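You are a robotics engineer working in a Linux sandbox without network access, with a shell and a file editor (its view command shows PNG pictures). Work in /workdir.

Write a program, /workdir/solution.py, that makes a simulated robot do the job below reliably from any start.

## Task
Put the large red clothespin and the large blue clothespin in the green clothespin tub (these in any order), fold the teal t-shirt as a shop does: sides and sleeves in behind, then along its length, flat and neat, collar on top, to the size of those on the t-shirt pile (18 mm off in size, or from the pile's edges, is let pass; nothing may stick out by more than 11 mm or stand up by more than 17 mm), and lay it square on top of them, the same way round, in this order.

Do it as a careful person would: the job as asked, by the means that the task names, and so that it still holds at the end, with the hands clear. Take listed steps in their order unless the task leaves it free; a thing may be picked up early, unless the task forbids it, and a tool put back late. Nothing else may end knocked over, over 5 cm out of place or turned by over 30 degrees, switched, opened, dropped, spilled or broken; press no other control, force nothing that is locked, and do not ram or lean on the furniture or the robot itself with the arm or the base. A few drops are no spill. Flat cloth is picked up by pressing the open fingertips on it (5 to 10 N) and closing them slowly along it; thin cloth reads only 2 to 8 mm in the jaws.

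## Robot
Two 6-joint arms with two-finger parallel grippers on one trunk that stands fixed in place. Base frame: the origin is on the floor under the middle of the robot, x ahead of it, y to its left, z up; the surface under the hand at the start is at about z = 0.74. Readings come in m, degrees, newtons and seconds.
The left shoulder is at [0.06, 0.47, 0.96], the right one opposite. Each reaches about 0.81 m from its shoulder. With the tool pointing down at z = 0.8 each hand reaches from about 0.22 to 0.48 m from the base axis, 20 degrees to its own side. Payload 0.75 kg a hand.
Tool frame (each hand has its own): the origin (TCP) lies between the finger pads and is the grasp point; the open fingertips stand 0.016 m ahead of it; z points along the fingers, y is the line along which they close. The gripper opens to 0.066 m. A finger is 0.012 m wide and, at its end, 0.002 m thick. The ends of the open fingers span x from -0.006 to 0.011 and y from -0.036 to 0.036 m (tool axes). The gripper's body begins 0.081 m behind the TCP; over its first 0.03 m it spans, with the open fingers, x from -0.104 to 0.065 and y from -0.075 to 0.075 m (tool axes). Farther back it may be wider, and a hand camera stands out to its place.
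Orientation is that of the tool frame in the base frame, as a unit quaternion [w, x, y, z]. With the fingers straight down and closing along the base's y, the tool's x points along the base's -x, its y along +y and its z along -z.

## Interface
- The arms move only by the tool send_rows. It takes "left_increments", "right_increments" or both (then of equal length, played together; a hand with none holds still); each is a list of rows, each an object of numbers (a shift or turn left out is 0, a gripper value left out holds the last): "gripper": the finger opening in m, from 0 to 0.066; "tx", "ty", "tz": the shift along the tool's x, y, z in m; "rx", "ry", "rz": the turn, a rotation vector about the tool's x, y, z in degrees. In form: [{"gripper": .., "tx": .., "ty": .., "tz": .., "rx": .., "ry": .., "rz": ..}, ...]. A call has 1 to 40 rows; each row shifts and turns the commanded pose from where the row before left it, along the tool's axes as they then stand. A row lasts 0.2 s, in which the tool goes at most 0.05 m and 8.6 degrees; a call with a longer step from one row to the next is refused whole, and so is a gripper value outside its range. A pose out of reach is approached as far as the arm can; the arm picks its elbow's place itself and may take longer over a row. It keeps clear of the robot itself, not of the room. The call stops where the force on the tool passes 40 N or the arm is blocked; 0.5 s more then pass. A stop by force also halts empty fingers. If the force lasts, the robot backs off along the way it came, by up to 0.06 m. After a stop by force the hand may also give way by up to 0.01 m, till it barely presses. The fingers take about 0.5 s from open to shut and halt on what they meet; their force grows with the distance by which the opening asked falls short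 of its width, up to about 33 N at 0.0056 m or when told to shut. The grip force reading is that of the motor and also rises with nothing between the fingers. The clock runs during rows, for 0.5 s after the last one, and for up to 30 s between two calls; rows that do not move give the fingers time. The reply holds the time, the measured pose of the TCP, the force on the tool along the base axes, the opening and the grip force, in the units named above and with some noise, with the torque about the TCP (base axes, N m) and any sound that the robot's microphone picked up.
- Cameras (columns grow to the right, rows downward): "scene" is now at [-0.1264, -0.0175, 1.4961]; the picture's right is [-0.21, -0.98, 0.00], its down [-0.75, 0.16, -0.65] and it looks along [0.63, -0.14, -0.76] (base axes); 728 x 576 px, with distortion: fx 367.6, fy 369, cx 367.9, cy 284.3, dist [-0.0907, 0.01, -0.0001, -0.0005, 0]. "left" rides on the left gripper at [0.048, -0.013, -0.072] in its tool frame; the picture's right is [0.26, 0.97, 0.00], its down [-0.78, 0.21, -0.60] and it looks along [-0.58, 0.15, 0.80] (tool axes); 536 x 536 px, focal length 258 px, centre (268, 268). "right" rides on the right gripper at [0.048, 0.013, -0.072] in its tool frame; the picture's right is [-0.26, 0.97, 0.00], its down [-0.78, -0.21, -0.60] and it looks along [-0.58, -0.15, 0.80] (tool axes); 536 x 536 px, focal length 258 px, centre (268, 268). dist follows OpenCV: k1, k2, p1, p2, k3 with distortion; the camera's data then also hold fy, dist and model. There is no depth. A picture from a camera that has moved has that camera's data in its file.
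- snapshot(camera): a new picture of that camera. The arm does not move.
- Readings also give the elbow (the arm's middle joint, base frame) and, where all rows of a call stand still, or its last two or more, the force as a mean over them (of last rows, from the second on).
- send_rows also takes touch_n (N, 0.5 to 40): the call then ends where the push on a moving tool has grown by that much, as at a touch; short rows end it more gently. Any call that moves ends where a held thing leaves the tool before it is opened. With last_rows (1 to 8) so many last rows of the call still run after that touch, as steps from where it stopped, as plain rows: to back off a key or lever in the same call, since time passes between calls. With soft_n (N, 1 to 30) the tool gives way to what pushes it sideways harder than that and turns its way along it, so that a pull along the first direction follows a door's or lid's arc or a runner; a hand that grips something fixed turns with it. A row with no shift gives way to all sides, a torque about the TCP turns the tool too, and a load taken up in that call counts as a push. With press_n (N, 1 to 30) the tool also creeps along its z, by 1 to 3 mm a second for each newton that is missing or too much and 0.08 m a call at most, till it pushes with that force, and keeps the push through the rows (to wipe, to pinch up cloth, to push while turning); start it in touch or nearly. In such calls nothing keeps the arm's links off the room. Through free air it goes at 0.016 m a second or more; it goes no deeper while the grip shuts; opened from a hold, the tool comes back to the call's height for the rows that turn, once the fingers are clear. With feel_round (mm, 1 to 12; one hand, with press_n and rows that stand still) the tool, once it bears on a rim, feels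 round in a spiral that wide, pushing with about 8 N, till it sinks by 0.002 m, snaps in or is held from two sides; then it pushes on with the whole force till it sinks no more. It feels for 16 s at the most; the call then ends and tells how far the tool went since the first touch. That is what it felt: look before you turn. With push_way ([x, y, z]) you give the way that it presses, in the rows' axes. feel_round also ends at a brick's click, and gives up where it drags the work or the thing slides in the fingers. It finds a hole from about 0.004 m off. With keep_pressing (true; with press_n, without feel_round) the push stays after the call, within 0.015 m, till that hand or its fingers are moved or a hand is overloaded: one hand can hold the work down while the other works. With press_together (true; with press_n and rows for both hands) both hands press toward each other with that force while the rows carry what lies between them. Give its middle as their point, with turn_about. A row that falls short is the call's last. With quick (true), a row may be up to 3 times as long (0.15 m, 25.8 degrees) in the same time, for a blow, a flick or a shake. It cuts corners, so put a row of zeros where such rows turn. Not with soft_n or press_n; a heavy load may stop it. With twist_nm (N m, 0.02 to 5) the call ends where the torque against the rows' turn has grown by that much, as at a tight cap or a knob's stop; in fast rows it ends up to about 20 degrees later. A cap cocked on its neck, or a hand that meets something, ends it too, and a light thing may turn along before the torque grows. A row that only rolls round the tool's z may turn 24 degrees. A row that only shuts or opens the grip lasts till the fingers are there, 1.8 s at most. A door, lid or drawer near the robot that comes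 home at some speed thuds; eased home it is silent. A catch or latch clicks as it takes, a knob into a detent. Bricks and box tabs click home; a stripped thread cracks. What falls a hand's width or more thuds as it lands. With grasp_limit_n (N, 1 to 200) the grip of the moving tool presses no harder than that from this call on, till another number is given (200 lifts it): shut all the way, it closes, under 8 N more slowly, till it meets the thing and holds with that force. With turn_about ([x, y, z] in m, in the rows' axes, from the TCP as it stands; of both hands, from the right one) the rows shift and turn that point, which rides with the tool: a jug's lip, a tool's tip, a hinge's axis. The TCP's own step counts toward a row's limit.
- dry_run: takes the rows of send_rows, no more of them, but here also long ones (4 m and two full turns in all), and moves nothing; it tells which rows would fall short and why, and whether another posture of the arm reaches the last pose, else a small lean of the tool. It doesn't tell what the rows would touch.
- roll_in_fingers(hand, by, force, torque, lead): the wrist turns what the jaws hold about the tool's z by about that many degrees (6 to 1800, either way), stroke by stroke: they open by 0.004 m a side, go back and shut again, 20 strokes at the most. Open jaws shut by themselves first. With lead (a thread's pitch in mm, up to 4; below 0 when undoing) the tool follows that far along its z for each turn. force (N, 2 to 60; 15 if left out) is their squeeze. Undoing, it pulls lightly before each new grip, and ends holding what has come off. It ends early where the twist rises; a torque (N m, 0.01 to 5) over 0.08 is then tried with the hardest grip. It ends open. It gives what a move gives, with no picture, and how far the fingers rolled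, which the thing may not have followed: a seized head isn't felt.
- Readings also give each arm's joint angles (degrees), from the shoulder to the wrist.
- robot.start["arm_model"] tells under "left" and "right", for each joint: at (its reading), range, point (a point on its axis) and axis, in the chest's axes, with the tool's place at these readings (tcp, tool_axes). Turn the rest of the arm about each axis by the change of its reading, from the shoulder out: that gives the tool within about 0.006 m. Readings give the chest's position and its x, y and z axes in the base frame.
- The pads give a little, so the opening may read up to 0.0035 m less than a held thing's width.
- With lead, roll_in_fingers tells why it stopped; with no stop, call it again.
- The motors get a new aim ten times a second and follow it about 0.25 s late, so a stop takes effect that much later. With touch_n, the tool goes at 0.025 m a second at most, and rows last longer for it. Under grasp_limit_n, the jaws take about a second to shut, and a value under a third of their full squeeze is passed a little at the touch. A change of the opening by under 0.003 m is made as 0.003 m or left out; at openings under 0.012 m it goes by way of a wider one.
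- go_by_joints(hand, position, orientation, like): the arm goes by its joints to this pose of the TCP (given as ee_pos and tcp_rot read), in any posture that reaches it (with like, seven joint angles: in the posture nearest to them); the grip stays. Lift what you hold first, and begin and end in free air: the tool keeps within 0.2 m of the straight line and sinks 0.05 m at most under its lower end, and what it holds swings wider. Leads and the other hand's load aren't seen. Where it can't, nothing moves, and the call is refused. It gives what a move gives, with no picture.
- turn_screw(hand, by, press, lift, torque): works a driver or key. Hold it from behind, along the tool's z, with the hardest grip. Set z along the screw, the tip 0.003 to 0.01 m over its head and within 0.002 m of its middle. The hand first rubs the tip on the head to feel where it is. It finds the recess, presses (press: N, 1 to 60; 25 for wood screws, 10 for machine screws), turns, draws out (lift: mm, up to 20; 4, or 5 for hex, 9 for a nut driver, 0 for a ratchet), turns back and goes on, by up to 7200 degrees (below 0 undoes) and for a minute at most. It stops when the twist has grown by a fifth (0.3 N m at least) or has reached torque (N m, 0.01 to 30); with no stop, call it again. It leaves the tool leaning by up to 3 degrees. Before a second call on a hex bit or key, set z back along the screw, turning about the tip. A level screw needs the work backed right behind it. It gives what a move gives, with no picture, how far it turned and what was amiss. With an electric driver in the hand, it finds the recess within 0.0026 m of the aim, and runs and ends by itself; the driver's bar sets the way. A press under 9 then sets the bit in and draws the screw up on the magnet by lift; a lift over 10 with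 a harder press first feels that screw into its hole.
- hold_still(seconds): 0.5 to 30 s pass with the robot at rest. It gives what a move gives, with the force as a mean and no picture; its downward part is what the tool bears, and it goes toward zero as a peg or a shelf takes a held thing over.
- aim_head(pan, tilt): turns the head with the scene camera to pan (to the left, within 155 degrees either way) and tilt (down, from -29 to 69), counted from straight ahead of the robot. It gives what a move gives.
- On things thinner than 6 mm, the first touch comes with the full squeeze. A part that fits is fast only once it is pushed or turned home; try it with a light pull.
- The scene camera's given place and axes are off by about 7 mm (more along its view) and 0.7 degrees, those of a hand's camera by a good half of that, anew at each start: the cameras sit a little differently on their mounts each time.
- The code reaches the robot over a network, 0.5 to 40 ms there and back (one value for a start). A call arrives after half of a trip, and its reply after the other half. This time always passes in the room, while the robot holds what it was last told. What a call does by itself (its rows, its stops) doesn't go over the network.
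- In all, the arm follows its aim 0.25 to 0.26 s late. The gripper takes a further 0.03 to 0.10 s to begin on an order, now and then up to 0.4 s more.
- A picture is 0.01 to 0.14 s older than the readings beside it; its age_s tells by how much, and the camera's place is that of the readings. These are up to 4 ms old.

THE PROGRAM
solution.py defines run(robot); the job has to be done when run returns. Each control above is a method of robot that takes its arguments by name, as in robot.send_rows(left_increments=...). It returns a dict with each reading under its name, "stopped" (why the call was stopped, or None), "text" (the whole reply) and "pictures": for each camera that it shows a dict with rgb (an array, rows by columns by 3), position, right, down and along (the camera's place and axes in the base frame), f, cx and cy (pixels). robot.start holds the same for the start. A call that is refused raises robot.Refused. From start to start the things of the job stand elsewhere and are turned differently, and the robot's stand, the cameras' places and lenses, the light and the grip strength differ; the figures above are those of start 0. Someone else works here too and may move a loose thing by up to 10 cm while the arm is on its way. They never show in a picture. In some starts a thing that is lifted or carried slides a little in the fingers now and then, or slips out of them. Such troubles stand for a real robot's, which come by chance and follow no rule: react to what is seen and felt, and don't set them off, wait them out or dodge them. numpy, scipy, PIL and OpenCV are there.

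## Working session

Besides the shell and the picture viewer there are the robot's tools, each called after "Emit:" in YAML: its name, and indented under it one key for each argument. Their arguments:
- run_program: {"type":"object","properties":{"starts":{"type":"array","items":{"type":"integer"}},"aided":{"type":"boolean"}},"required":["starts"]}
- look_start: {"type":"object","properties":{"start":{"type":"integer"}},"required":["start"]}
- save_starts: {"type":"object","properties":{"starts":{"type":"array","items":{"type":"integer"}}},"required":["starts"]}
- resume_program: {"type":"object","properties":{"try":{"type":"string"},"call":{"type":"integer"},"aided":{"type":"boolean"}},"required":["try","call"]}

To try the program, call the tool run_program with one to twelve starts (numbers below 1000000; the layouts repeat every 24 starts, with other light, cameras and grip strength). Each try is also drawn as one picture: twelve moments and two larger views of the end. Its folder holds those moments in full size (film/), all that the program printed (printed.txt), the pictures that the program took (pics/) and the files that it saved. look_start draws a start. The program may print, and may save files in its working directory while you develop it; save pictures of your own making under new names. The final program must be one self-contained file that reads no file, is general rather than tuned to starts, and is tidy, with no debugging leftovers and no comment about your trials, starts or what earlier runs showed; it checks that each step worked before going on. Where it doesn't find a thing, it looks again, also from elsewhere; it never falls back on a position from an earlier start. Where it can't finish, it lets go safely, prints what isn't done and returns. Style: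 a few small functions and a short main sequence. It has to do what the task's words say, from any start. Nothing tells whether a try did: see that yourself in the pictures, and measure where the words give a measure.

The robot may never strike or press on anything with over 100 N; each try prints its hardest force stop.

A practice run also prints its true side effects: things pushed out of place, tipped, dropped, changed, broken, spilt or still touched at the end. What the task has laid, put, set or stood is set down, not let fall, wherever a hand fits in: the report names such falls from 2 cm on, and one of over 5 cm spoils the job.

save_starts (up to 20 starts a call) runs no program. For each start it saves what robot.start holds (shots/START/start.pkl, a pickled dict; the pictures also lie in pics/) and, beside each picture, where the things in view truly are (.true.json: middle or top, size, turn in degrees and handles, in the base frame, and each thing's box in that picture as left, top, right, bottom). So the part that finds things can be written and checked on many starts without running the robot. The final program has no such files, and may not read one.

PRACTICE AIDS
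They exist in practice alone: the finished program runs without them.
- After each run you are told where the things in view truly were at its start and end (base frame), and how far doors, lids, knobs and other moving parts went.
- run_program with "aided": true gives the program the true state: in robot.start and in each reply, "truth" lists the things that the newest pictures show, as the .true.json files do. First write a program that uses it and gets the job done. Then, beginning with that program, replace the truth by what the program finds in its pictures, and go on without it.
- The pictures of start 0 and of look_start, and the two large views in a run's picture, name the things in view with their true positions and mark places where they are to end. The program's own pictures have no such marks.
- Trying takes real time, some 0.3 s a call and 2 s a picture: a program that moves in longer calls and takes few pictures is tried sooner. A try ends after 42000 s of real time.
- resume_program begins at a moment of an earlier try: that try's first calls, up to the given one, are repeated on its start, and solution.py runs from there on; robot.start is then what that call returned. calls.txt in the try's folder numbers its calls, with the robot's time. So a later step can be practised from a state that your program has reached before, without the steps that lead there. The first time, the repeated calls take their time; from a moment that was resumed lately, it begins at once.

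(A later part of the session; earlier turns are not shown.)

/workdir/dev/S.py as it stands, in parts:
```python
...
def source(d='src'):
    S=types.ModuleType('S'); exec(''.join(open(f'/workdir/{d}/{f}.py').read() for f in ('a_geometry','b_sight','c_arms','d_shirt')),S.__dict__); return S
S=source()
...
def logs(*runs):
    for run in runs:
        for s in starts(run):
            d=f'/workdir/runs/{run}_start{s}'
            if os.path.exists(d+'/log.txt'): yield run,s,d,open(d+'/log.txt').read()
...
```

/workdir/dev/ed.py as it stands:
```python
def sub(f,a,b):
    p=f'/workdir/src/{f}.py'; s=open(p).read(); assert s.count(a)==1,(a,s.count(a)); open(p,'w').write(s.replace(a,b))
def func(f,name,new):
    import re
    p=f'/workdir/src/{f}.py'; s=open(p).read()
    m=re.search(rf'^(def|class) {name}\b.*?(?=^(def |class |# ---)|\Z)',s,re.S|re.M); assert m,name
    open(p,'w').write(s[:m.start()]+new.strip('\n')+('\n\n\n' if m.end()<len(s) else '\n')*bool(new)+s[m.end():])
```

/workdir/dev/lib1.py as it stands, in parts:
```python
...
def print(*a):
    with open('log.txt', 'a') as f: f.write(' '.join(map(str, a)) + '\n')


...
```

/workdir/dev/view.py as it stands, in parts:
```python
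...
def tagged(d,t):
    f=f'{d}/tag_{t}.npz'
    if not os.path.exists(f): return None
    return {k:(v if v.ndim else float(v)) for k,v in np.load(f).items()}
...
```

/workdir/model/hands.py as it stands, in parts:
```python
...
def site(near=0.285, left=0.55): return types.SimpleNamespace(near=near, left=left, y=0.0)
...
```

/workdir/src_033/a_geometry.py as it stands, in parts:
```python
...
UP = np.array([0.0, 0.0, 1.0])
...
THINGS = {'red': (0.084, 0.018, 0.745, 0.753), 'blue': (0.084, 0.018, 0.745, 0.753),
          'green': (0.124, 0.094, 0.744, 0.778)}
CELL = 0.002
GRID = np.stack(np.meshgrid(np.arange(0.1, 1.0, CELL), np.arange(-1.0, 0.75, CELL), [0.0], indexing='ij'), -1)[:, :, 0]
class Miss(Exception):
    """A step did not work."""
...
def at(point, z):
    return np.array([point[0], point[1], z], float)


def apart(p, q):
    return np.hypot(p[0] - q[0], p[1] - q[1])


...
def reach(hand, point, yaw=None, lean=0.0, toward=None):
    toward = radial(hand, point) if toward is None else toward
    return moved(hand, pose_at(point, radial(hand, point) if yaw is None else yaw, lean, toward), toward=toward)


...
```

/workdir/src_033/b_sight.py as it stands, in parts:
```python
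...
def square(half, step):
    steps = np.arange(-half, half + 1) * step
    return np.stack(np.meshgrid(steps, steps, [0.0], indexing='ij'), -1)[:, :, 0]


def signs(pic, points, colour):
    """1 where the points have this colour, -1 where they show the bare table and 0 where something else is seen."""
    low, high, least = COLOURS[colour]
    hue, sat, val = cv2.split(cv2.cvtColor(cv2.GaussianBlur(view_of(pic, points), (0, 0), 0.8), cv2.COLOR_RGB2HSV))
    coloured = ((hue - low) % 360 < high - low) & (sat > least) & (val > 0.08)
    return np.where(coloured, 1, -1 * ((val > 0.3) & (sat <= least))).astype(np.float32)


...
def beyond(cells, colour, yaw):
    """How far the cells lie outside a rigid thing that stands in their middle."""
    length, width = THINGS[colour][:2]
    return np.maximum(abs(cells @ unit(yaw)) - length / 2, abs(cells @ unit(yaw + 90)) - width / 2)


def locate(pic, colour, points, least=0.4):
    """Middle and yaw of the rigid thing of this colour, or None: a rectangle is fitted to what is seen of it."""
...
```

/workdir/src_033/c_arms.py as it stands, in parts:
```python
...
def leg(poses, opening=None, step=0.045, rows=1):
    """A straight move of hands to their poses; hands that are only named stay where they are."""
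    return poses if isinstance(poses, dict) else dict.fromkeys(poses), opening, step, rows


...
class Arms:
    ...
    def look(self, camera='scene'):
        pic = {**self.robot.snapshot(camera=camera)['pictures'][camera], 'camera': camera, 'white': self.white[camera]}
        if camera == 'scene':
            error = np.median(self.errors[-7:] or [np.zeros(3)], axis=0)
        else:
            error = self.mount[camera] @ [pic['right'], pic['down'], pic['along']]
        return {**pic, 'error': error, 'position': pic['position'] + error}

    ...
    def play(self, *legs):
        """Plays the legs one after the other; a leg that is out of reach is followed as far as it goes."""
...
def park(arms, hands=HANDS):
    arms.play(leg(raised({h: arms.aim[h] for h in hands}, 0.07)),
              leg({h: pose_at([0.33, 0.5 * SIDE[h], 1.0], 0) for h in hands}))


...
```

```bash
cd /workdir; cat dev/S.py dev/ed.py /tmp/v2.py; ls runs | sed 's/_start.*//' | sort | uniq -c | tail -12; ls runs/033_start122; grep -v '!!\|PILE' runs/033_start122/log.txt | head -120 | cut -c1-170
```

```text
import sys,re,glob,os,types; sys.path.insert(0,'/workdir/dev')
from view import *
def source(d='src'):
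    S=types.ModuleType('S'); exec(''.join(open(f'/workdir/{d}/{f}.py').read() for f in ('a_geometry','b_sight','c_arms','d_shirt')),S.__dict__); return S
S=source()
def starts(run): return sorted([int(d.split('start')[-1]) for d in glob.glob(f'/workdir/runs/{run}_start*')])
def logs(*runs):
    for run in runs:
        for s in starts(run):
            d=f'/workdir/runs/{run}_start{s}'
            if os.path.exists(d+'/log.txt'): yield run,s,d,open(d+'/log.txt').read()
def sheet(ims,cols,name='/tmp/m.png'):
    ims=list(ims)
    while len(ims)%cols: ims.append(np.zeros_like(ims[0]))
    cv2.imwrite(name,np.vstack([np.hstack(ims[k:k+cols]) for k in range(0,len(ims),cols)]))
def sub(f,a,b):
    p=f'/workdir/src/{f}.py'; s=open(p).read(); assert s.count(a)==1,(a,s.count(a)); open(p,'w').write(s.replace(a,b))
def func(f,name,new):
    import re
    p=f'/workdir/src/{f}.py'; s=open(p).read()
    m=re.search(rf'^(def|class) {name}\b.*?(?=^(def |class |# ---)|\Z)',s,re.S|re.M); assert m,name
    open(p,'w').write(s[:m.start()]+new.strip('\n')+('\n\n\n' if m.end()<len(s) else '\n')*bool(new)+s[m.end():])
import sys; sys.path.insert(0,'/workdir/dev')
from S import *
d='/workdir/runs/033_start122'; ims=[]
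for t,c in (('find5',[0.612,0.156]),('find6',[0.668,0.407]),('findL0',[0.668,0.407]),('findR0',[0.668,0.407])):
    p=tagged(d,t); pts=S.at(c,0)-S.square(60,0.002)
    v=S.view_of(p,pts+S.UP*0.76); print(t,p['white'])
    hsv=cv2.cvtColor(cv2.GaussianBlur(v,(0,0),0.8),cv2.COLOR_RGB2HSV); k=(hsv[...,1]>0.3)&(hsv[...,0]>70)&(hsv[...,0]<175)
    if k.any(): print(np.percentile(hsv[k],[5,25,50,75,95],axis=0).round(2).T)
    f=S.footprint(p,'green',pts)
    ims+=[cv2.resize(p['rgb'][:,:,::-1],(484,484)),cv2.resize(np.uint8(np.clip(v*240,0,255))[:,:,::-1],(484,484)),cv2.resize(np.uint8(np.dstack([f*100+120]*3)),(484,484),interpolation=0)]
d='/workdir/runs/033_start126'
ims+=[cv2.resize(tagged(d,'checksideR0')['rgb'][::-1,::-1,::-1],(484,484))]
ims+=[cv2.resize(tagged(f'/workdir/runs/033_start{s}','checksideR0')['rgb'][::-1,::-1,::-1],(484,484)) for s in (136,142,124)]
sheet(ims,4)
      8 022
     12 023
     12 024
     12 025
     12 026
     12 027
     12 028
     12 029
     12 030
     12 031
     12 032
     12 033
calls.txt
film
film.png
log.txt
pics
printed.txt
solution.py
tag_final.npz
tag_find0.npz
tag_find1.npz
tag_find10.npz
tag_find11.npz
tag_find2.npz
tag_find3.npz
tag_find4.npz
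tag_find5.npz
tag_find6.npz
tag_find7.npz
tag_find8.npz
tag_find9.npz
tag_findL0.npz
tag_findL1.npz
tag_findL2.npz
tag_findL3.npz
tag_findL4.npz
tag_findL5.npz
tag_findR0.npz
tag_findR1.npz
tag_findR2.npz
tag_findR3.npz
tag_findR4.npz
tag_findR5.npz
tag_init0.npz
tag_overtub0.npz
tag_overtub1.npz
tag_overtub2.npz
tag_puttubback0.npz
tag_puttubback1.npz
tag_puttubback2.npz
tag_seepile0.npz
tag_stowpinL0.npz
tag_stowpinL1.npz
tag_takepinL0.npz
tag_takepinL1.npz
tag_takepinL2.npz
tag_takepinL3.npz
#2 t=4.3 r=3 l [0.33  0.497 0.997] [ 0  0 -1] err=[ 0 -3 -3] F=[6.6, 0.2, 1.6] w=0.066
#2 t=4.3 r=3 r [ 0.331 -0.496  0.997] [0 0 1] err=[ 1  4 -3] F=[6.1, 0.5, 1.5] w=0.066
#3 snap scene init0 own=[[0.466, -0.319, 0.743], [0.411, -0.292, 0.741], [0.523, -0.143, 0.741], [0.498, -0.361, 0.745]] neck=[0.518, -0.337, 0.742] open=0.22 top=0.819  
<< table_edges [0.252, 0.478]
#4 t=6.6 r=6 r [ 0.596 -0.599  1.115] [ 0 23 -4] err=[-4  1 -5] F=[-12.0, 4.0, -6.8] w=0.066
#5 snap scene seepile0 own=[[0.466, -0.319, 0.743], [0.411, -0.292, 0.741], [0.523, -0.143, 0.741], [0.498, -0.361, 0.745]] neck=[0.518, -0.337, 0.742] open=0.22 top=0.81
#6 t=9.3 r=8 r [ 0.332 -0.5    0.999] [0 0 1] err=[ 2  0 -1] F=[5.7, -1.8, 2.0] w=0.066
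>> stow_pin ['S', 'red', -0.014]
#7 snap scene find0 own=[[0.466, -0.319, 0.743], [0.411, -0.292, 0.741], [0.523, -0.143, 0.741], [0.498, -0.361, 0.745]] neck=[0.518, -0.337, 0.742] open=0.22 top=0.819  
<< locate [[0.616, 0.162, 0.0], -80]
<< in_tub False
#8 snap scene find1 own=[[0.466, -0.319, 0.743], [0.411, -0.292, 0.741], [0.523, -0.143, 0.741], [0.498, -0.361, 0.745]] neck=[0.518, -0.337, 0.742] open=0.22 top=0.819  
<< locate [[0.336, 0.09, 0.0], 80]
#9 t=14.4 r=15 l [0.336 0.093 0.848] [-99   0   0] err=[0 3 2] F=[-5.2, 6.5, 1.0] w=0.0448
#10 snap left takepinL0 
<< locate [[0.34, 0.082, 0.0], 74]
#11 t=15.7 r=17 l [0.345 0.08  0.798] [-106    0   -1] err=[ 5 -2  6] F=[0.7, -0.8, 2.4] w=0.0448
#12 snap left takepinL1 
<< locate [[0.338, 0.082, 0.0], 76]
#13 t=18.6 r=21 l [0.336 0.086 0.822] [-104    0    1] err=[  0   3 -10] F=[0.6, 0.8, -5.3] w=0.015
#14 t=20.8 r=23 l [0.604 0.157 0.829] [-80  11  -7] err=[ 0 -2  0] F=[-1.7, 1.6, 0.7] w=0.015
#15 snap scene overtub0 own=[[0.466, -0.319, 0.743], [0.411, -0.292, 0.741], [0.523, -0.143, 0.741], [0.498, -0.361, 0.745]] neck=[0.518, -0.337, 0.742] open=0.22 top=0.8
<< locate [[0.618, 0.156, 0.0], -80]
#16 t=21.7 r=25 l [0.607 0.154 0.829] [-80  12  -7] err=[0 1 0] F=[-12.9, 8.5, 1.6] w=0.015
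#17 t=24.7 r=28 l [0.603 0.153 0.829] [-80  11  -7] err=[ -3   1 -20] F=[8.9, -4.8, -3.2] w=0.0252
#18 snap left stowpinL0 
<< in_tub True
#19 t=27.9 r=31 l [0.332 0.498 0.995] [-1  0 -1] err=[ 2 -2 -5] F=[5.5, -0.2, 0.6] w=0.0252
>> stow_pin ['S', 'blue', 0.014]
#20 snap scene find2 own=[[0.466, -0.319, 0.743], [0.411, -0.292, 0.741], [0.523, -0.143, 0.741], [0.498, -0.361, 0.745]] neck=[0.518, -0.337, 0.742] open=0.22 top=0.819 
<< locate [[0.618, 0.154, 0.0], -80]
<< in_tub False
#21 snap scene find3 own=[[0.466, -0.319, 0.743], [0.411, -0.292, 0.741], [0.523, -0.143, 0.741], [0.498, -0.361, 0.745]] neck=[0.518, -0.337, 0.742] open=0.22 top=0.819 
<< locate [[0.464, 0.14, 0.0], 58]
#22 t=33.7 r=40 l [0.46  0.141 0.847] [-121    0    0] err=[-4  1  0] F=[-8.8, 7.1, -0.5] w=0.0452
#23 snap left takepinL2 
<< locate [[0.464, 0.14, 0.0], 54]
#24 t=35.1 r=42 l [0.466 0.137 0.797] [-125    0   -1] err=[ 1 -3  5] F=[0.6, -1.2, 2.1] w=0.0452
#25 snap left takepinL3 
<< locate [[0.462, 0.14, 0.0], 56]
#26 t=38.0 r=45 l [0.455 0.145 0.818] [-124   -1    1] err=[ -7   4 -13] F=[0.8, -0.3, -4.6] w=0.015
#27 t=39.9 r=47 l [0.633 0.153 0.828] [-81  18 -10] err=[-2 -1 -1] F=[-14.7, 8.6, 0.3] w=0.015
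#28 snap scene overtub1 own=[[0.466, -0.319, 0.743], [0.411, -0.292, 0.741], [0.523, -0.143, 0.741], [0.498, -0.361, 0.745]] neck=[0.518, -0.337, 0.742] open=0.22 top=0.8
<< locate [[0.616, 0.154, 0.0], -80]
#29 t=40.9 r=49 l [0.634 0.153 0.827] [-80  18 -10] err=[ 1 -2 -2] F=[6.1, -3.8, 0.6] w=0.015
#30 t=44.0 r=52 l [0.629 0.156 0.827] [-80  17 -10] err=[ -4   0 -22] F=[3.0, -1.9, -4.1] w=0.0248
#31 snap left stowpinL1 
<< in_tub True
#32 t=47.4 r=55 l [0.328 0.499 0.998] [ 0  0 -1] err=[-2 -1 -2] F=[6.0, 0.5, 0.8] w=0.0248
#33 snap scene find4 own=[[0.466, -0.319, 0.743], [0.411, -0.292, 0.741], [0.523, -0.143, 0.741], [0.498, -0.361, 0.745]] neck=[0.518, -0.337, 0.742] open=0.22 top=0.819 
<< locate [[0.612, 0.156, 0.0], -80]
>> carry_tub ['S', [0.671, 0.398, 0.0]]
#34 snap scene find5 own=[[0.466, -0.319, 0.743], [0.411, -0.292, 0.741], [0.523, -0.143, 0.741], [0.498, -0.361, 0.745]] neck=[0.518, -0.337, 0.742] open=0.22 top=0.819 
<< locate [[0.612, 0.156, 0.0], -80]
#35 t=52.4 r=62 l [0.563 0.145 0.846] [-79   4  -3] err=[-2 -3 -1] F=[-15.2, 8.7, -0.4] w=0.0508
#36 snap scene overtub2 own=[[0.466, -0.319, 0.743], [0.411, -0.292, 0.741], [0.523, -0.143, 0.741], [0.498, -0.361, 0.745]] neck=[0.518, -0.337, 0.742] open=0.22 top=0.8
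<< locate [[0.612, 0.156, 0.0], -80]
#37 t=53.4 r=64 l [0.563 0.145 0.846] [-79   4  -3] err=[-2 -3 -1] F=[-14.1, 9.9, -0.1] w=0.0508
#38 t=55.7 r=66 l [0.562 0.147 0.778] [-80   2  -2] err=[ -4  -2 -14] F=[5.4, -3.8, -2.6] w=0.002
#39 t=58.3 r=70 l [0.622 0.388 0.777] [-79   3  -3] err=[-2 -1  0] F=[-14.6, 2.5, 6.4] w=0.002
#40 t=59.2 r=71 l [0.621 0.388 0.776] [-80   3  -3] err=[-2 -2 -4] F=[-13.7, 2.5, 1.9] w=0.0354
#41 t=62.4 r=73 l [0.333 0.496 0.994] [-1  0 -1] err=[ 3 -4 -6] F=[5.4, 1.1, 1.5] w=0.0354
#42 snap scene find6 own=[[0.466, -0.319, 0.743], [0.411, -0.292, 0.741], [0.523, -0.143, 0.741], [0.498, -0.361, 0.745]] neck=[0.518, -0.337, 0.742] open=0.22 top=0.819 
<< locate None
#43 t=65.2 r=79 l [0.419 0.222 1.046] [0 0 0] err=[-1  2 -4] F=[-6.4, 4.8, -2.7] w=0.0354
#44 snap left findL0 
#45 t=67.8 r=81 l [0.332 0.498 0.996] [ 0  0 -1] err=[ 2 -2 -4] F=[6.1, -0.2, 2.4] w=0.0354
<< locate None
#46 t=70.5 r=84 r [ 0.415 -0.222  1.051] [0 0 0] err=[-5 -2  1] F=[-6.8, -5.7, -3.7] w=0.066
#47 snap right findR0 
#48 t=73.2 r=86 r [ 0.332 -0.498  0.998] [0 0 1] err=[ 2  2 -2] F=[6.2, -0.4, 1.4] w=0.066
<< locate None
MISS carry_tub nothing green is seen
>> put_down []
#49 t=74.8 r=88 l [0.329 0.498 0.996] [ 0 -1 -1] err=[-1 -2 -7] F=[3.1, -0.7, -3.0] w=0.0354
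#49 t=74.8 r=88 r [ 0.33  -0.498  0.998] [ 0 -1  1] err=[ 0  2 -5] F=[3.8, 0.0, -1.1] w=0.0352
#50 t=76.2 r=89 l [0.329 0.5   1.001] [ 0  0 -1] err=[-1  0  1] F=[1.1, 0.3, 3.5] w=0.0354
#50 t=76.2 r=89 r [ 0.331 -0.498  1.003] [0 0 1] err=[1 2 3] F=[-0.8, 1.0, 2.8] w=0.0352
>> carry_tub ['S', [0.671, 0.398, 0.0]]
#51 snap scene find7 own=[[0.466, -0.319, 0.743], [0.411, -0.292, 0.741], [0.523, -0.143, 0.741], [0.498, -0.361, 0.745]] neck=[0.518, -0.337, 0.742] open=0.22 top=0.819 
<< locate None
#52 t=79.0 r=93 l [0.415 0.224 1.046] [0 0 0] err=[-5  4 -4] F=[-6.8, 5.5, -3.1] w=0.0354
#53 snap left findL1 
#54 t=81.6 r=95 l [0.332 0.5   0.996] [ 0  0 -1] err=[ 2  0 -4] F=[6.4, 0.4, 1.9] w=0.0354
<< locate None
#55 t=84.3 r=97 r [ 0.418 -0.222  1.049] [0 0 0] err=[-2 -2 -1] F=[-6.2, -5.7, -4.5] w=0.0352
#56 snap right findR1 
#57 t=86.9 r=100 r [ 0.333 -0.498  0.998] [0 0 1] err=[ 3  2 -2] F=[6.4, 0.6, 2.1] w=0.0352
<< locate None
MISS carry_tub nothing green is seen
>> put_down []
#58 t=88.6 r=102 l [0.33  0.5   0.995] [ 0 -1 -1] err=[-1  0 -8] F=[3.5, 0.2, -2.4] w=0.0354
#58 t=88.6 r=102 r [ 0.331 -0.498  0.998] [0 0 1] err=[ 1  2 -5] F=[4.0, 0.6, -1.5] w=0.0352
#59 t=90.0 r=103 l [0.333 0.5   0.999] [ 0  0 -1] err=[ 3  0 -1] F=[0.7, 0.6, 1.5] w=0.0354
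#59 t=90.0 r=103 r [ 0.331 -0.5    1.002] [0 0 1] err=[1 1 2] F=[0.1, 0.5, 2.4] w=0.0352
>> carry_tub ['S', [0.671, 0.398, 0.0]]
#60 snap scene find8 own=[[0.466, -0.319, 0.743], [0.411, -0.292, 0.741], [0.523, -0.143, 0.741], [0.498, -0.361, 0.745]] neck=[0.518, -0.337, 0.742] open=0.22 top=0.819 
<< locate None
#61 t=92.8 r=106 l [0.418 0.223 1.046] [0 0 0] err=[-2  3 -4] F=[-8.0, 4.8, -3.8] w=0.0354
#62 snap left findL2 
#63 t=95.4 r=109 l [0.332 0.499 0.994] [ 0  0 -1] err=[ 2 -1 -6] F=[6.6, 0.0, 0.4] w=0.0354
<< locate None
#64 t=98.1 r=111 r [ 0.42  -0.224  1.049] [0 0 0] err=[ 1 -4 -1] F=[-7.0, -5.4, -3.4] w=0.0352
#65 snap right findR2 
#66 t=100.7 r=114 r [ 0.332 -0.496  0.996] [0 0 1] err=[ 2  4 -3] F=[6.4, -0.2, 2.1] w=0.0352
<< locate None
MISS carry_tub nothing green is seen
>> put_down []
#67 t=102.4 r=116 l [0.33  0.499 0.994] [ 0 -1 -1] err=[ 0 -1 -9] F=[2.5, -0.8, -2.3] w=0.0354
#67 t=102.4 r=116 r [ 0.33  -0.496  0.997] [ 0 -1  1] err=[ 0  4 -6] F=[3.6, 0.3, -2.1] w=0.0352
#68 t=103.7 r=116 l [0.33  0.501 0.999] [ 0  0 -1] err=[ 0  1 -1] F=[0.0, -0.4, 2.1] w=0.0354
#68 t=103.7 r=116 r [ 0.331 -0.5    1.003] [0 0 1] err=[1 0 3] F=[1.0, -0.9, 2.8] w=0.0352
>> put_pile_back ['S']
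#69 snap scene puttubback0 own=[[0.466, -0.319, 0.743], [0.411, -0.292, 0.741], [0.523, -0.143, 0.741], [0.498, -0.361, 0.745]] neck=[0.518, -0.337, 0.742] open=0.22 top=
>> carry_tub ['S', [0.612, 0.156, 0.0]]
#70 snap scene find9 own=[[0.466, -0.319, 0.743], [0.411, -0.292, 0.741], [0.523, -0.143, 0.741], [0.498, -0.361, 0.745]] neck=[0.518, -0.337, 0.742] open=0.22 top=0.819 
<< locate None
#71 t=106.6 r=121 l [0.421 0.222 1.047] [0 0 0] err=[ 1  2 -3] F=[-6.9, 5.1, -4.0] w=0.0354
#72 snap left findL3 
#73 t=109.2 r=123 l [0.331 0.499 0.996] [ 0  0 -1] err=[ 1 -1 -3] F=[6.4, 0.5, 1.5] w=0.0354
```

```bash
cd /workdir; cat > /tmp/tb.py <<'E'
import sys; sys.path.insert(0,'/workdir/dev')
from S import *
import time
def fp(pic,colour,points,k):
    _, width, *heights = S.THINGS[colour]
    brush = cv2.getStructuringElement(cv2.MORPH_ELLIPSE, (2 * int(width / k / S.CELL) + 1,) * 2)
    layers = [S.signs(pic, points + S.UP * z, colour) for z in heights]
    return np.minimum(*(np.where(cv2.morphologyEx(np.uint8(layer>0), cv2.MORPH_CLOSE, brush), 1, layer) for layer in layers))
def loc(seen,points,colour='green'):
    def fit(yaw):
        out = S.beyond(S.square(45, S.CELL), colour, yaw)
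        inside, around = (np.float32(band / band.sum()) for band in (abs(out + 0.006) < 0.006, abs(out - 0.006) < 0.006))
        score = cv2.filter2D(seen, -1, inside - around) * (cv2.filter2D(seen.clip(0), -1, inside) > 0.15)
        return score.max() / 2, yaw, score.argmax()
    rough = max(map(fit, range(-90, 90, 12)))[1]
    score, yaw, cell = max(map(fit, range(rough - 8, rough + 9, 2)))
    return points.reshape(-1, 3)[cell], yaw, score
R=[]
for run,s,d,L in logs(*sys.argv[1:]):
    for m in re.finditer(r'snap scene (find\d+|overtub\d+).*\n<< locate (.*)',L):
        p=tagged(d,m[1])
        g=S.signs(p,S.GRID[::3,::3]+S.UP*0.76,'green')>0
        g=cv2.morphologyEx(np.uint8(g),cv2.MORPH_OPEN,np.ones((2,2)))>0
        if not g.any(): continue
        c=np.median(S.GRID[::3,::3][g],0); pts=c+S.square(100,S.CELL)
        r=[loc(np.float32(fp(p,'green',pts,k)),pts) for k in (4,2,1)]
        R.append([x[2] for x in r])
        if min(R[-1])<0.55 or max(S.apart(r[0][0],x[0]) for x in r)>0.005: print(run,s,m[1],[(np.round(x[0][:2],3).tolist(),x[1],round(float(x[2]),2)) for x in r])
print(np.percentile(R,[0,1,5,50],axis=0).round(2),len(R))
E
time python3 /tmp/tb.py 033 032
```

```text
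033 122 overtub2 [([0.612, 0.155], -80, 0.54), ([0.612, 0.157], -80, 0.72), ([0.612, 0.157], -80, 0.75)]
033 122 find6 [([0.672, 0.406], -78, 0.5), ([0.672, 0.406], -78, 0.77), ([0.672, 0.406], -78, 0.77)]
033 122 find7 [([0.672, 0.406], -78, 0.51), ([0.672, 0.406], -78, 0.78), ([0.672, 0.406], -78, 0.77)]
033 122 find8 [([0.672, 0.406], -78, 0.51), ([0.672, 0.406], -78, 0.77), ([0.672, 0.406], -78, 0.77)]
033 122 find9 [([0.672, 0.406], -78, 0.51), ([0.672, 0.406], -78, 0.77), ([0.672, 0.406], -78, 0.77)]
033 122 find10 [([0.672, 0.406], -78, 0.51), ([0.672, 0.406], -78, 0.78), ([0.672, 0.406], -78, 0.77)]
033 122 find11 [([0.672, 0.406], -78, 0.51), ([0.672, 0.406], -78, 0.78), ([0.672, 0.406], -78, 0.77)]
033 128 overtub3 [([0.672, 0.392], -80, 0.5), ([0.672, 0.392], -80, 0.71), ([0.672, 0.392], -80, 0.71)]
033 138 overtub2 [([0.464, -0.002], 70, 0.49), ([0.464, -0.002], 70, 0.67), ([0.464, -0.002], 72, 0.68)]
033 138 overtub3 [([0.712, 0.312], 72, 0.55), ([0.712, 0.312], 72, 0.79), ([0.712, 0.314], 74, 0.77)]
033 140 overtub2 [([0.568, 0.124], 62, 0.51), ([0.568, 0.124], 62, 0.64), ([0.568, 0.124], 62, 0.65)]
033 141 overtub2 [([0.636, 0.138], -82, 0.55), ([0.636, 0.14], -82, 0.76), ([0.636, 0.14], -82, 0.77)]
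033 142 overtub2 [([0.58, 0.134], 64, 0.51), ([0.58, 0.134], 64, 0.67), ([0.58, 0.134], 64, 0.68)]
033 142 overtub3 [([0.67, 0.382], 66, 0.54), ([0.672, 0.382], 66, 0.69), ([0.672, 0.382], 66, 0.69)]
032 75 overtub2 [([0.458, 0.094], 72, 0.46), ([0.46, 0.094], 74, 0.57), ([0.46, 0.094], 74, 0.57)]
032 83 overtub2 [([0.526, 0.06], 66, 0.52), ([0.526, 0.06], 66, 0.66), ([0.526, 0.06], 66, 0.66)]
032 92 overtub2 [([0.568, 0.122], 64, 0.49), ([0.568, 0.124], 66, 0.69), ([0.568, 0.122], 64, 0.71)]
[[0.46 0.57 0.57]
 [0.5  0.6  0.6 ]
 [0.54 0.64 0.65]
 [0.74 0.83 0.83]] 278
real	2m10.960s
user	2m5.698s
sys	0m5.266s
```

```bash
cd /workdir/dev; cat > /tmp/e1.py <<'E'
from ed import sub, func
func('b_sight','footprint','''
def footprint(pic, colour, points):
    """The signs of a rigid thing's colour, with its gaps filled and its height taken out."""
    _, width, *heights = THINGS[colour]
    size = int(width / 2 / CELL)
    brush = cv2.getStructuringElement(cv2.MORPH_ELLIPSE, (2 * size + 1,) * 2)

    def filled(layer):
        closed = cv2.morphologyEx(np.pad(np.uint8(layer > 0), size), cv2.MORPH_CLOSE, brush, borderValue=0)
        return np.where(closed[size:-size, size:-size], 1, layer)

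    return np.minimum(*(filled(signs(pic, points + UP * z, colour)) for z in heights))
''')
sub('b_sight','''        score = cv2.filter2D(seen, -1, inside - around) * (cv2.filter2D(seen.clip(0), -1, inside) > 0.15)
''','''        score = cv2.filter2D(seen, -1, inside - around, borderType=cv2.BORDER_CONSTANT)
        score *= cv2.filter2D(seen.clip(0), -1, inside) > 0.15
''')
func('c_arms','find','''
def find(arms, colour, site):
    """A picture that shows a rigid thing, and its place; the hands' cameras help where the head's does not see it."""
    for camera, point in (('scene', None), ('left', (0.33, 0.3)), ('right', (0.4, -0.05)), ('left', (0.5, 0.15))):
        if point:
            arms.play(leg({camera: reach(camera, at(point, 1.05), 0)}, 0.066))
        pic = arms.look(camera)
        if point:
            park(arms, [camera])
        place = locate(pic, colour, GRID[:, GRID[0, :, 1] < site.left])
        if place:
            return pic, place
    raise Miss(f'nothing {colour} is seen')
''')
E
PYTHONPATH=. python3 /tmp/e1.py
cat > /tmp/tb2.py <<'E'
import sys; sys.path.insert(0,'/workdir/dev')
from S import *
import time
O=source('src_033')
for run,s,d,L in logs(*sys.argv[1:]):
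    left=eval(re.search(r'<< table_edges (.*)',L)[1])[1]; out=[]
    for blk in re.split(r'>> stow_pin',L)[1:]:
        col=re.search(r"'(red|blue)'",blk)[1]
        for m in re.finditer(r'snap left (takepinL\d+).*\n<< locate (.*)',blk):
            r=eval(m[2]); 
            if not r: continue
            p=tagged(d,m[1]); pts=np.array(r[0])+S.square(90,S.CELL)
            a,b=O.locate(p,col,pts),S.locate(p,col,pts)
            out.append((round(S.apart(a[0],b[0])*1000),a[1]-b[1]))
    tags=re.findall(r'snap scene (find\d+)',L); G=S.GRID[:,S.GRID[0,:,1]<left]
    for t,col in (('find0','red'),('find0','blue'),('find0','green'),(tags[-2],'green')):
        p=tagged(d,t); t0=time.time(); b=S.locate(p,col,G); t1=time.time()-t0; a=O.locate(p,col,G)
        out.append((round(S.apart(a[0],b[0])*1000),a[1]-b[1]) if a and b else (a,b))
    print(s,out,round(t1,2))
E
python3 /tmp/tb2.py 033
```

```text
122 [(0, 0), (0, 0), (0, 0), (0, 0), (0, 0), (0, 0), (0, 0), (None, (array([0.672, 0.406, 0.   ]), -78))] 1.14
124 [(0, 0), (0, 0), (0, 0), (0, 0), (0, 0), (0, 0), (0, 0), (2, 0)] 0.91
125 [(3, 2), (0, 0), (0, 0), (0, 0), (0, 0), (0, 0), (0, 0), (0, -2)] 0.89
126 [(0, 0), (0, 0), (0, 0), (0, 0), (0, 0), (0, 0), (0, 0), (0, 0)] 0.8
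128 [(0, 0), (0, 0), (0, 0), (0, 0), (2, 0), (0, 0), (0, 0), (0, 2)] 0.78
131 [(0, 0), (0, 0), (0, 0), (0, 0), (0, 0), (0, 0), (0, 0), (3, 0)] 0.76
134 [(0, 0), (0, 0), (0, 0), (0, 0), (0, 0), (0, 0), (0, 0), (0, 0)] 0.77
136 [(0, 0), (0, 0), (0, 0), (0, 0), (0, 0), (0, 0), (0, 0), (0, 0)] 0.77
138 [(0, 0), (2, 0), (0, 0), (0, 0), (0, 0), (0, 0), (0, 0), (0, 0)] 0.74
140 [(0, 0), (0, 0), (0, 0), (0, 0), (0, 0), (0, 0), (0, 0), (2, -4)] 0.75
141 [(0, 0), (0, 0), (0, 0), (0, 0), (0, 0), (0, 0), (0, 0), (0, 0)] 0.81
142 [(0, 0), (0, 0), (0, 0), (0, 0), (0, 0), (0, 0), (0, 0), (3, 2)] 0.8
```

```bash
cd /workdir; grep -v '!!' runs/033_start141/log.txt | grep -A12 'push_pile' | grep -v 'snap\|tips_aside' | cut -c1-210 | head -120
```

```text
>> push_pile [[[0.627, -0.513, 0.0], -2.291], [[0.585, -0.361, 0.0], 33.0], 15, 0.003]
#97 t=186.2 r=1246 r [ 0.684 -0.462  0.854] [123  12  17] err=[ -1   6 -25] F=[1.6, 0.6, -4.7] w=0.0222
#98 t=189.9 r=1248 r [ 0.603 -0.599  1.096] [ 0 21 -3] err=[  3   1 -24] F=[4.5, -0.7, -2.3] w=0.0222
   PILE seepile2 {'orange': [[0.592, -0.376, 0.771], -63.0, 0, [0.761, 0.781]], 'yellow': [[0.603, -0.374, 0.75], -67.0, 0, [0.738, 0.762]]}
<< box [[0.595, -0.382, 0.0], 27.824]
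>> push_pile [[[0.595, -0.382, 0.0], 27.824], [[0.551, -0.308, 0.0], 33.0], 15, 0.012]
#100 t=197.8 r=1256 r [ 0.634 -0.419  0.858] [123  -2   7] err=[ -3   6 -20] F=[1.5, -0.7, -3.5] w=0.0658
#101 t=201.6 r=1259 r [ 0.602 -0.6    1.096] [ 0 21 -4] err=[  2   0 -24] F=[1.1, -0.6, -4.1] w=0.0658
   PILE seepile3 {'orange': [[0.552, -0.305, 0.771], -57.0, 0, [0.761, 0.781]], 'yellow': [[0.562, -0.302, 0.75], -60.0, 0, [0.738, 0.762]]}
<< box [[0.554, -0.31, 0.0], 34.077]
>> push_pile [[[0.554, -0.31, 0.0], 34.077], [[0.441, -0.226, 0.0], 17], 15, 0.012]
#103 t=210.2 r=1281 r [ 0.515 -0.324  0.759] [108  -3  10] err=[  -4   29 -118] F=[7.8, 3.6, 0.4] w=0.066
#104 t=211.6 r=1282 r [ 0.515 -0.348  0.863] [107  -4   6] err=[ -4   5 -14] F=[0.7, 0.4, -3.9] w=0.066
#105 t=215.1 r=1285 r [ 0.598 -0.599  1.111] [ 0 23 -4] err=[-2  1 -9] F=[-13.5, 3.0, -7.7] w=0.066
   PILE seepile4 {'orange': [[0.47, -0.215, 0.771], -73.0, 0, [0.761, 0.781]], 'yellow': [[0.481, -0.21, 0.75], -75.0, 0, [0.738, 0.762]]}
<< box [[0.469, -0.217, 0.0], 18.435]
>> lay_on_pile [['[..]', -72.128, [0.455, 0.123, 0.0]], [[0.469, -0.217, 0.0], 18.435]]
>> take_middle [-72.128, [0.455, 0.123, 0.0]]
#107 t=220.8 r=1291 l [0.507 0.14  0.79 ] [-162  -13   -4] err=[3 1 5] F=[-11.7, 7.4, 1.9] w=0.0611
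#107 t=220.8 r=1291 r [0.398 0.106 0.79 ] [19 45 12] err=[1 1 3] F=[-4.2, -11.2, 4.6] w=0.06
--
>> push_pile [[[0.473, -0.221, 0.0], 17.021], [[0.541, -0.367, 0.0], 33.0], 15, 0.003]
#147 t=325.4 r=2908 r [ 0.447 -0.255  0.827] [-57   2  -5] err=[ -4  -2 -50] F=[0.0, 0.1, -3.9] w=0.066
#148 t=326.1 r=2909 r [ 0.448 -0.255  0.868] [-57   2  -5] err=[-2 -1 -9] F=[0.4, -0.3, -3.9] w=0.066
#149 t=328.6 r=2912 r [ 0.598 -0.601  1.112] [-1 22 -4] err=[-2 -1 -8] F=[-12.7, 3.3, -7.2] w=0.066
   PILE seepile6 {'orange': [[0.542, -0.351, 0.771], -60.0, 0, [0.761, 0.781]], 'yellow': [[0.549, -0.344, 0.75], -61.0, 0, [0.738, 0.762]]}
<< box [[0.544, -0.356, 0.0], 30.466]
>> push_pile [[[0.544, -0.356, 0.0], 30.466], [[0.627, -0.513, 0.0], -2.291], 15, 0.003]
#151 t=337.1 r=2923 r [ 0.63  -0.367  0.859] [-93   0  -4] err=[ -3   2 -18] F=[11.7, 1.6, -1.8] w=0.066
#152 t=340.3 r=2926 r [ 0.601 -0.602  1.108] [-1 22 -4] err=[  1  -2 -12] F=[-8.7, 2.8, -5.4] w=0.066
   PILE seepile7 {'orange': [[0.585, -0.499, 0.771], -97.0, 0, [0.761, 0.781]], 'yellow': [[0.594, -0.503, 0.75], -97.0, 0, [0.738, 0.762]]}
<< box [[0.586, -0.504, 0.0], -4.865]
#154 t=343.0 r=2929 r [ 0.333 -0.504  0.999] [0 0 1] err=[ 3 -4 -1] F=[5.9, -1.6, 1.1] w=0.066
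<< hem_angle [-78, 0.047]
>> spread ['S', 'pic', '[..]']
>> pinch ['pic', {'left': [0.501, 0.24, 0.0]}, {'left': -29.13}]
#156 t=345.8 r=2942 l [0.508 0.238 0.789] [-29   0  -1] err=[ 5 -1  6] F=[0.0, 1.7, 2.7] w=0.0411
--
>> push_pile [[[0.588, -0.506, 0.0], -4.864], [[0.552, -0.361, 0.0], 33.0], 15, 0.003]
#218 t=487.4 r=4787 r [ 0.656 -0.458  0.861] [123   4  11] err=[ -2   6 -19] F=[5.6, -1.7, -3.2] w=0.05
#219 t=491.1 r=4790 r [ 0.606 -0.602  1.1  ] [ 0 21 -4] err=[  6  -2 -20] F=[-0.6, 0.4, -4.6] w=0.05
   PILE seepile9 {'orange': [[0.541, -0.353, 0.771], -59.0, 0, [0.761, 0.781]], 'yellow': [[0.552, -0.351, 0.75], -61.0, 0, [0.738, 0.762]]}
<< box [[0.545, -0.36, 0.0], 31.701]
>> push_pile [[[0.545, -0.36, 0.0], 31.701], [[0.441, -0.234, 0.0], 17], 15, 0.003]
#221 t=499.8 r=4813 r [ 0.498 -0.352  0.758] [108  -3   7] err=[  -1   15 -119] F=[7.7, 3.6, -1.6] w=0.0659
#222 t=500.9 r=4814 r [ 0.496 -0.362  0.867] [107  -3   6] err=[ -2   5 -10] F=[-0.3, 1.3, -4.1] w=0.066
#223 t=504.2 r=4817 r [ 0.601 -0.602  1.113] [ 0 22 -4] err=[ 1 -2 -7] F=[-13.7, 4.5, -6.7] w=0.066
   PILE seepile10 {'orange': [[0.457, -0.233, 0.771], -71.0, 0, [0.761, 0.781]], 'yellow': [[0.468, -0.23, 0.75], -72.0, 0, [0.738, 0.762]]}
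<< box [[0.458, -0.237, 0.0], 19.44]
>> lay_on_pile [['[..]', -73.743, [0.457, 0.121, 0.0]], [[0.458, -0.237, 0.0], 19.44]]
>> take_middle [-73.743, [0.457, 0.121, 0.0]]
#225 t=510.0 r=4823 l [0.515 0.137 0.79 ] [-163  -10   -3] err=[4 1 5] F=[-13.3, 8.4, 2.0] w=0.0608
#225 t=510.0 r=4823 r [0.396 0.101 0.793] [17 46 11] err=[ 3 -2  5] F=[-5.1, -12.1, 3.3] w=0.06
--
>> push_pile [[[0.458, -0.237, 0.0], 19.44], [[0.525, -0.373, 0.0], 33.0], 22, 0.011]
#255 t=596.5 r=5978 r [ 0.437 -0.257  0.873] [-57   6 -11] err=[ 2  0 -5] F=[0.7, 0.6, -4.3] w=0.066
#256 t=599.3 r=5980 r [ 0.601 -0.602  1.114] [-1 22 -4] err=[ 1 -2 -6] F=[-12.8, 3.9, -8.3] w=0.066
   PILE seepile11 {'orange': [[0.522, -0.37, 0.771], -61.0, 0, [0.761, 0.781]], 'yellow': [[0.532, -0.368, 0.75], -62.0, 0, [0.738, 0.762]]}
<< box [[0.525, -0.381, 0.0], 31.759]
>> push_pile [[[0.525, -0.381, 0.0], 31.759], [[0.627, -0.513, 0.0], -2.291], 22, 0.011]
#258 t=607.6 r=6039 r [ 0.616 -0.366  0.86 ] [-93  -2 -12] err=[ -1   1 -18] F=[1.7, 0.5, -4.1] w=0.066
#259 t=610.5 r=6042 r [ 0.601 -0.601  1.112] [-1 22 -4] err=[ 1 -1 -8] F=[-12.5, 3.2, -7.2] w=0.066
   PILE seepile12 {'orange': [[0.567, -0.501, 0.771], -97.0, 0, [0.761, 0.781]], 'yellow': [[0.576, -0.509, 0.75], -97.0, 0, [0.738, 0.762]]}
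<< box [[0.572, -0.513, 0.0], -2.045]
#261 t=613.2 r=6045 r [ 0.336 -0.502  1.   ] [0 0 1] err=[ 6 -2  0] F=[5.2, -2.0, 0.5] w=0.066
MISS put_pile_back the pile is not where it stood
>> put_down []
#262 t=614.1 r=6046 l [0.328 0.497 1.003] [ 0  0 -1] err=[-2 -3  0] F=[-4.9, -0.8, -3.1] w=0.0354
#262 t=614.1 r=6046 r [ 0.332 -0.502  1.   ] [ 0 -1  1] err=[ 2 -2 -3] F=[3.2, -1.7, -0.9] w=0.0347
#263 t=615.4 r=6047 l [0.33  0.498 1.006] [ 0  1 -1] err=[ 0 -2  6] F=[-0.5, -0.6, 2.3] w=0.0354
#263 t=615.4 r=6047 r [ 0.333 -0.501  1.003] [-1  0  1] err=[ 3 -1  3] F=[0.5, -1.7, 2.8] w=0.0347
```

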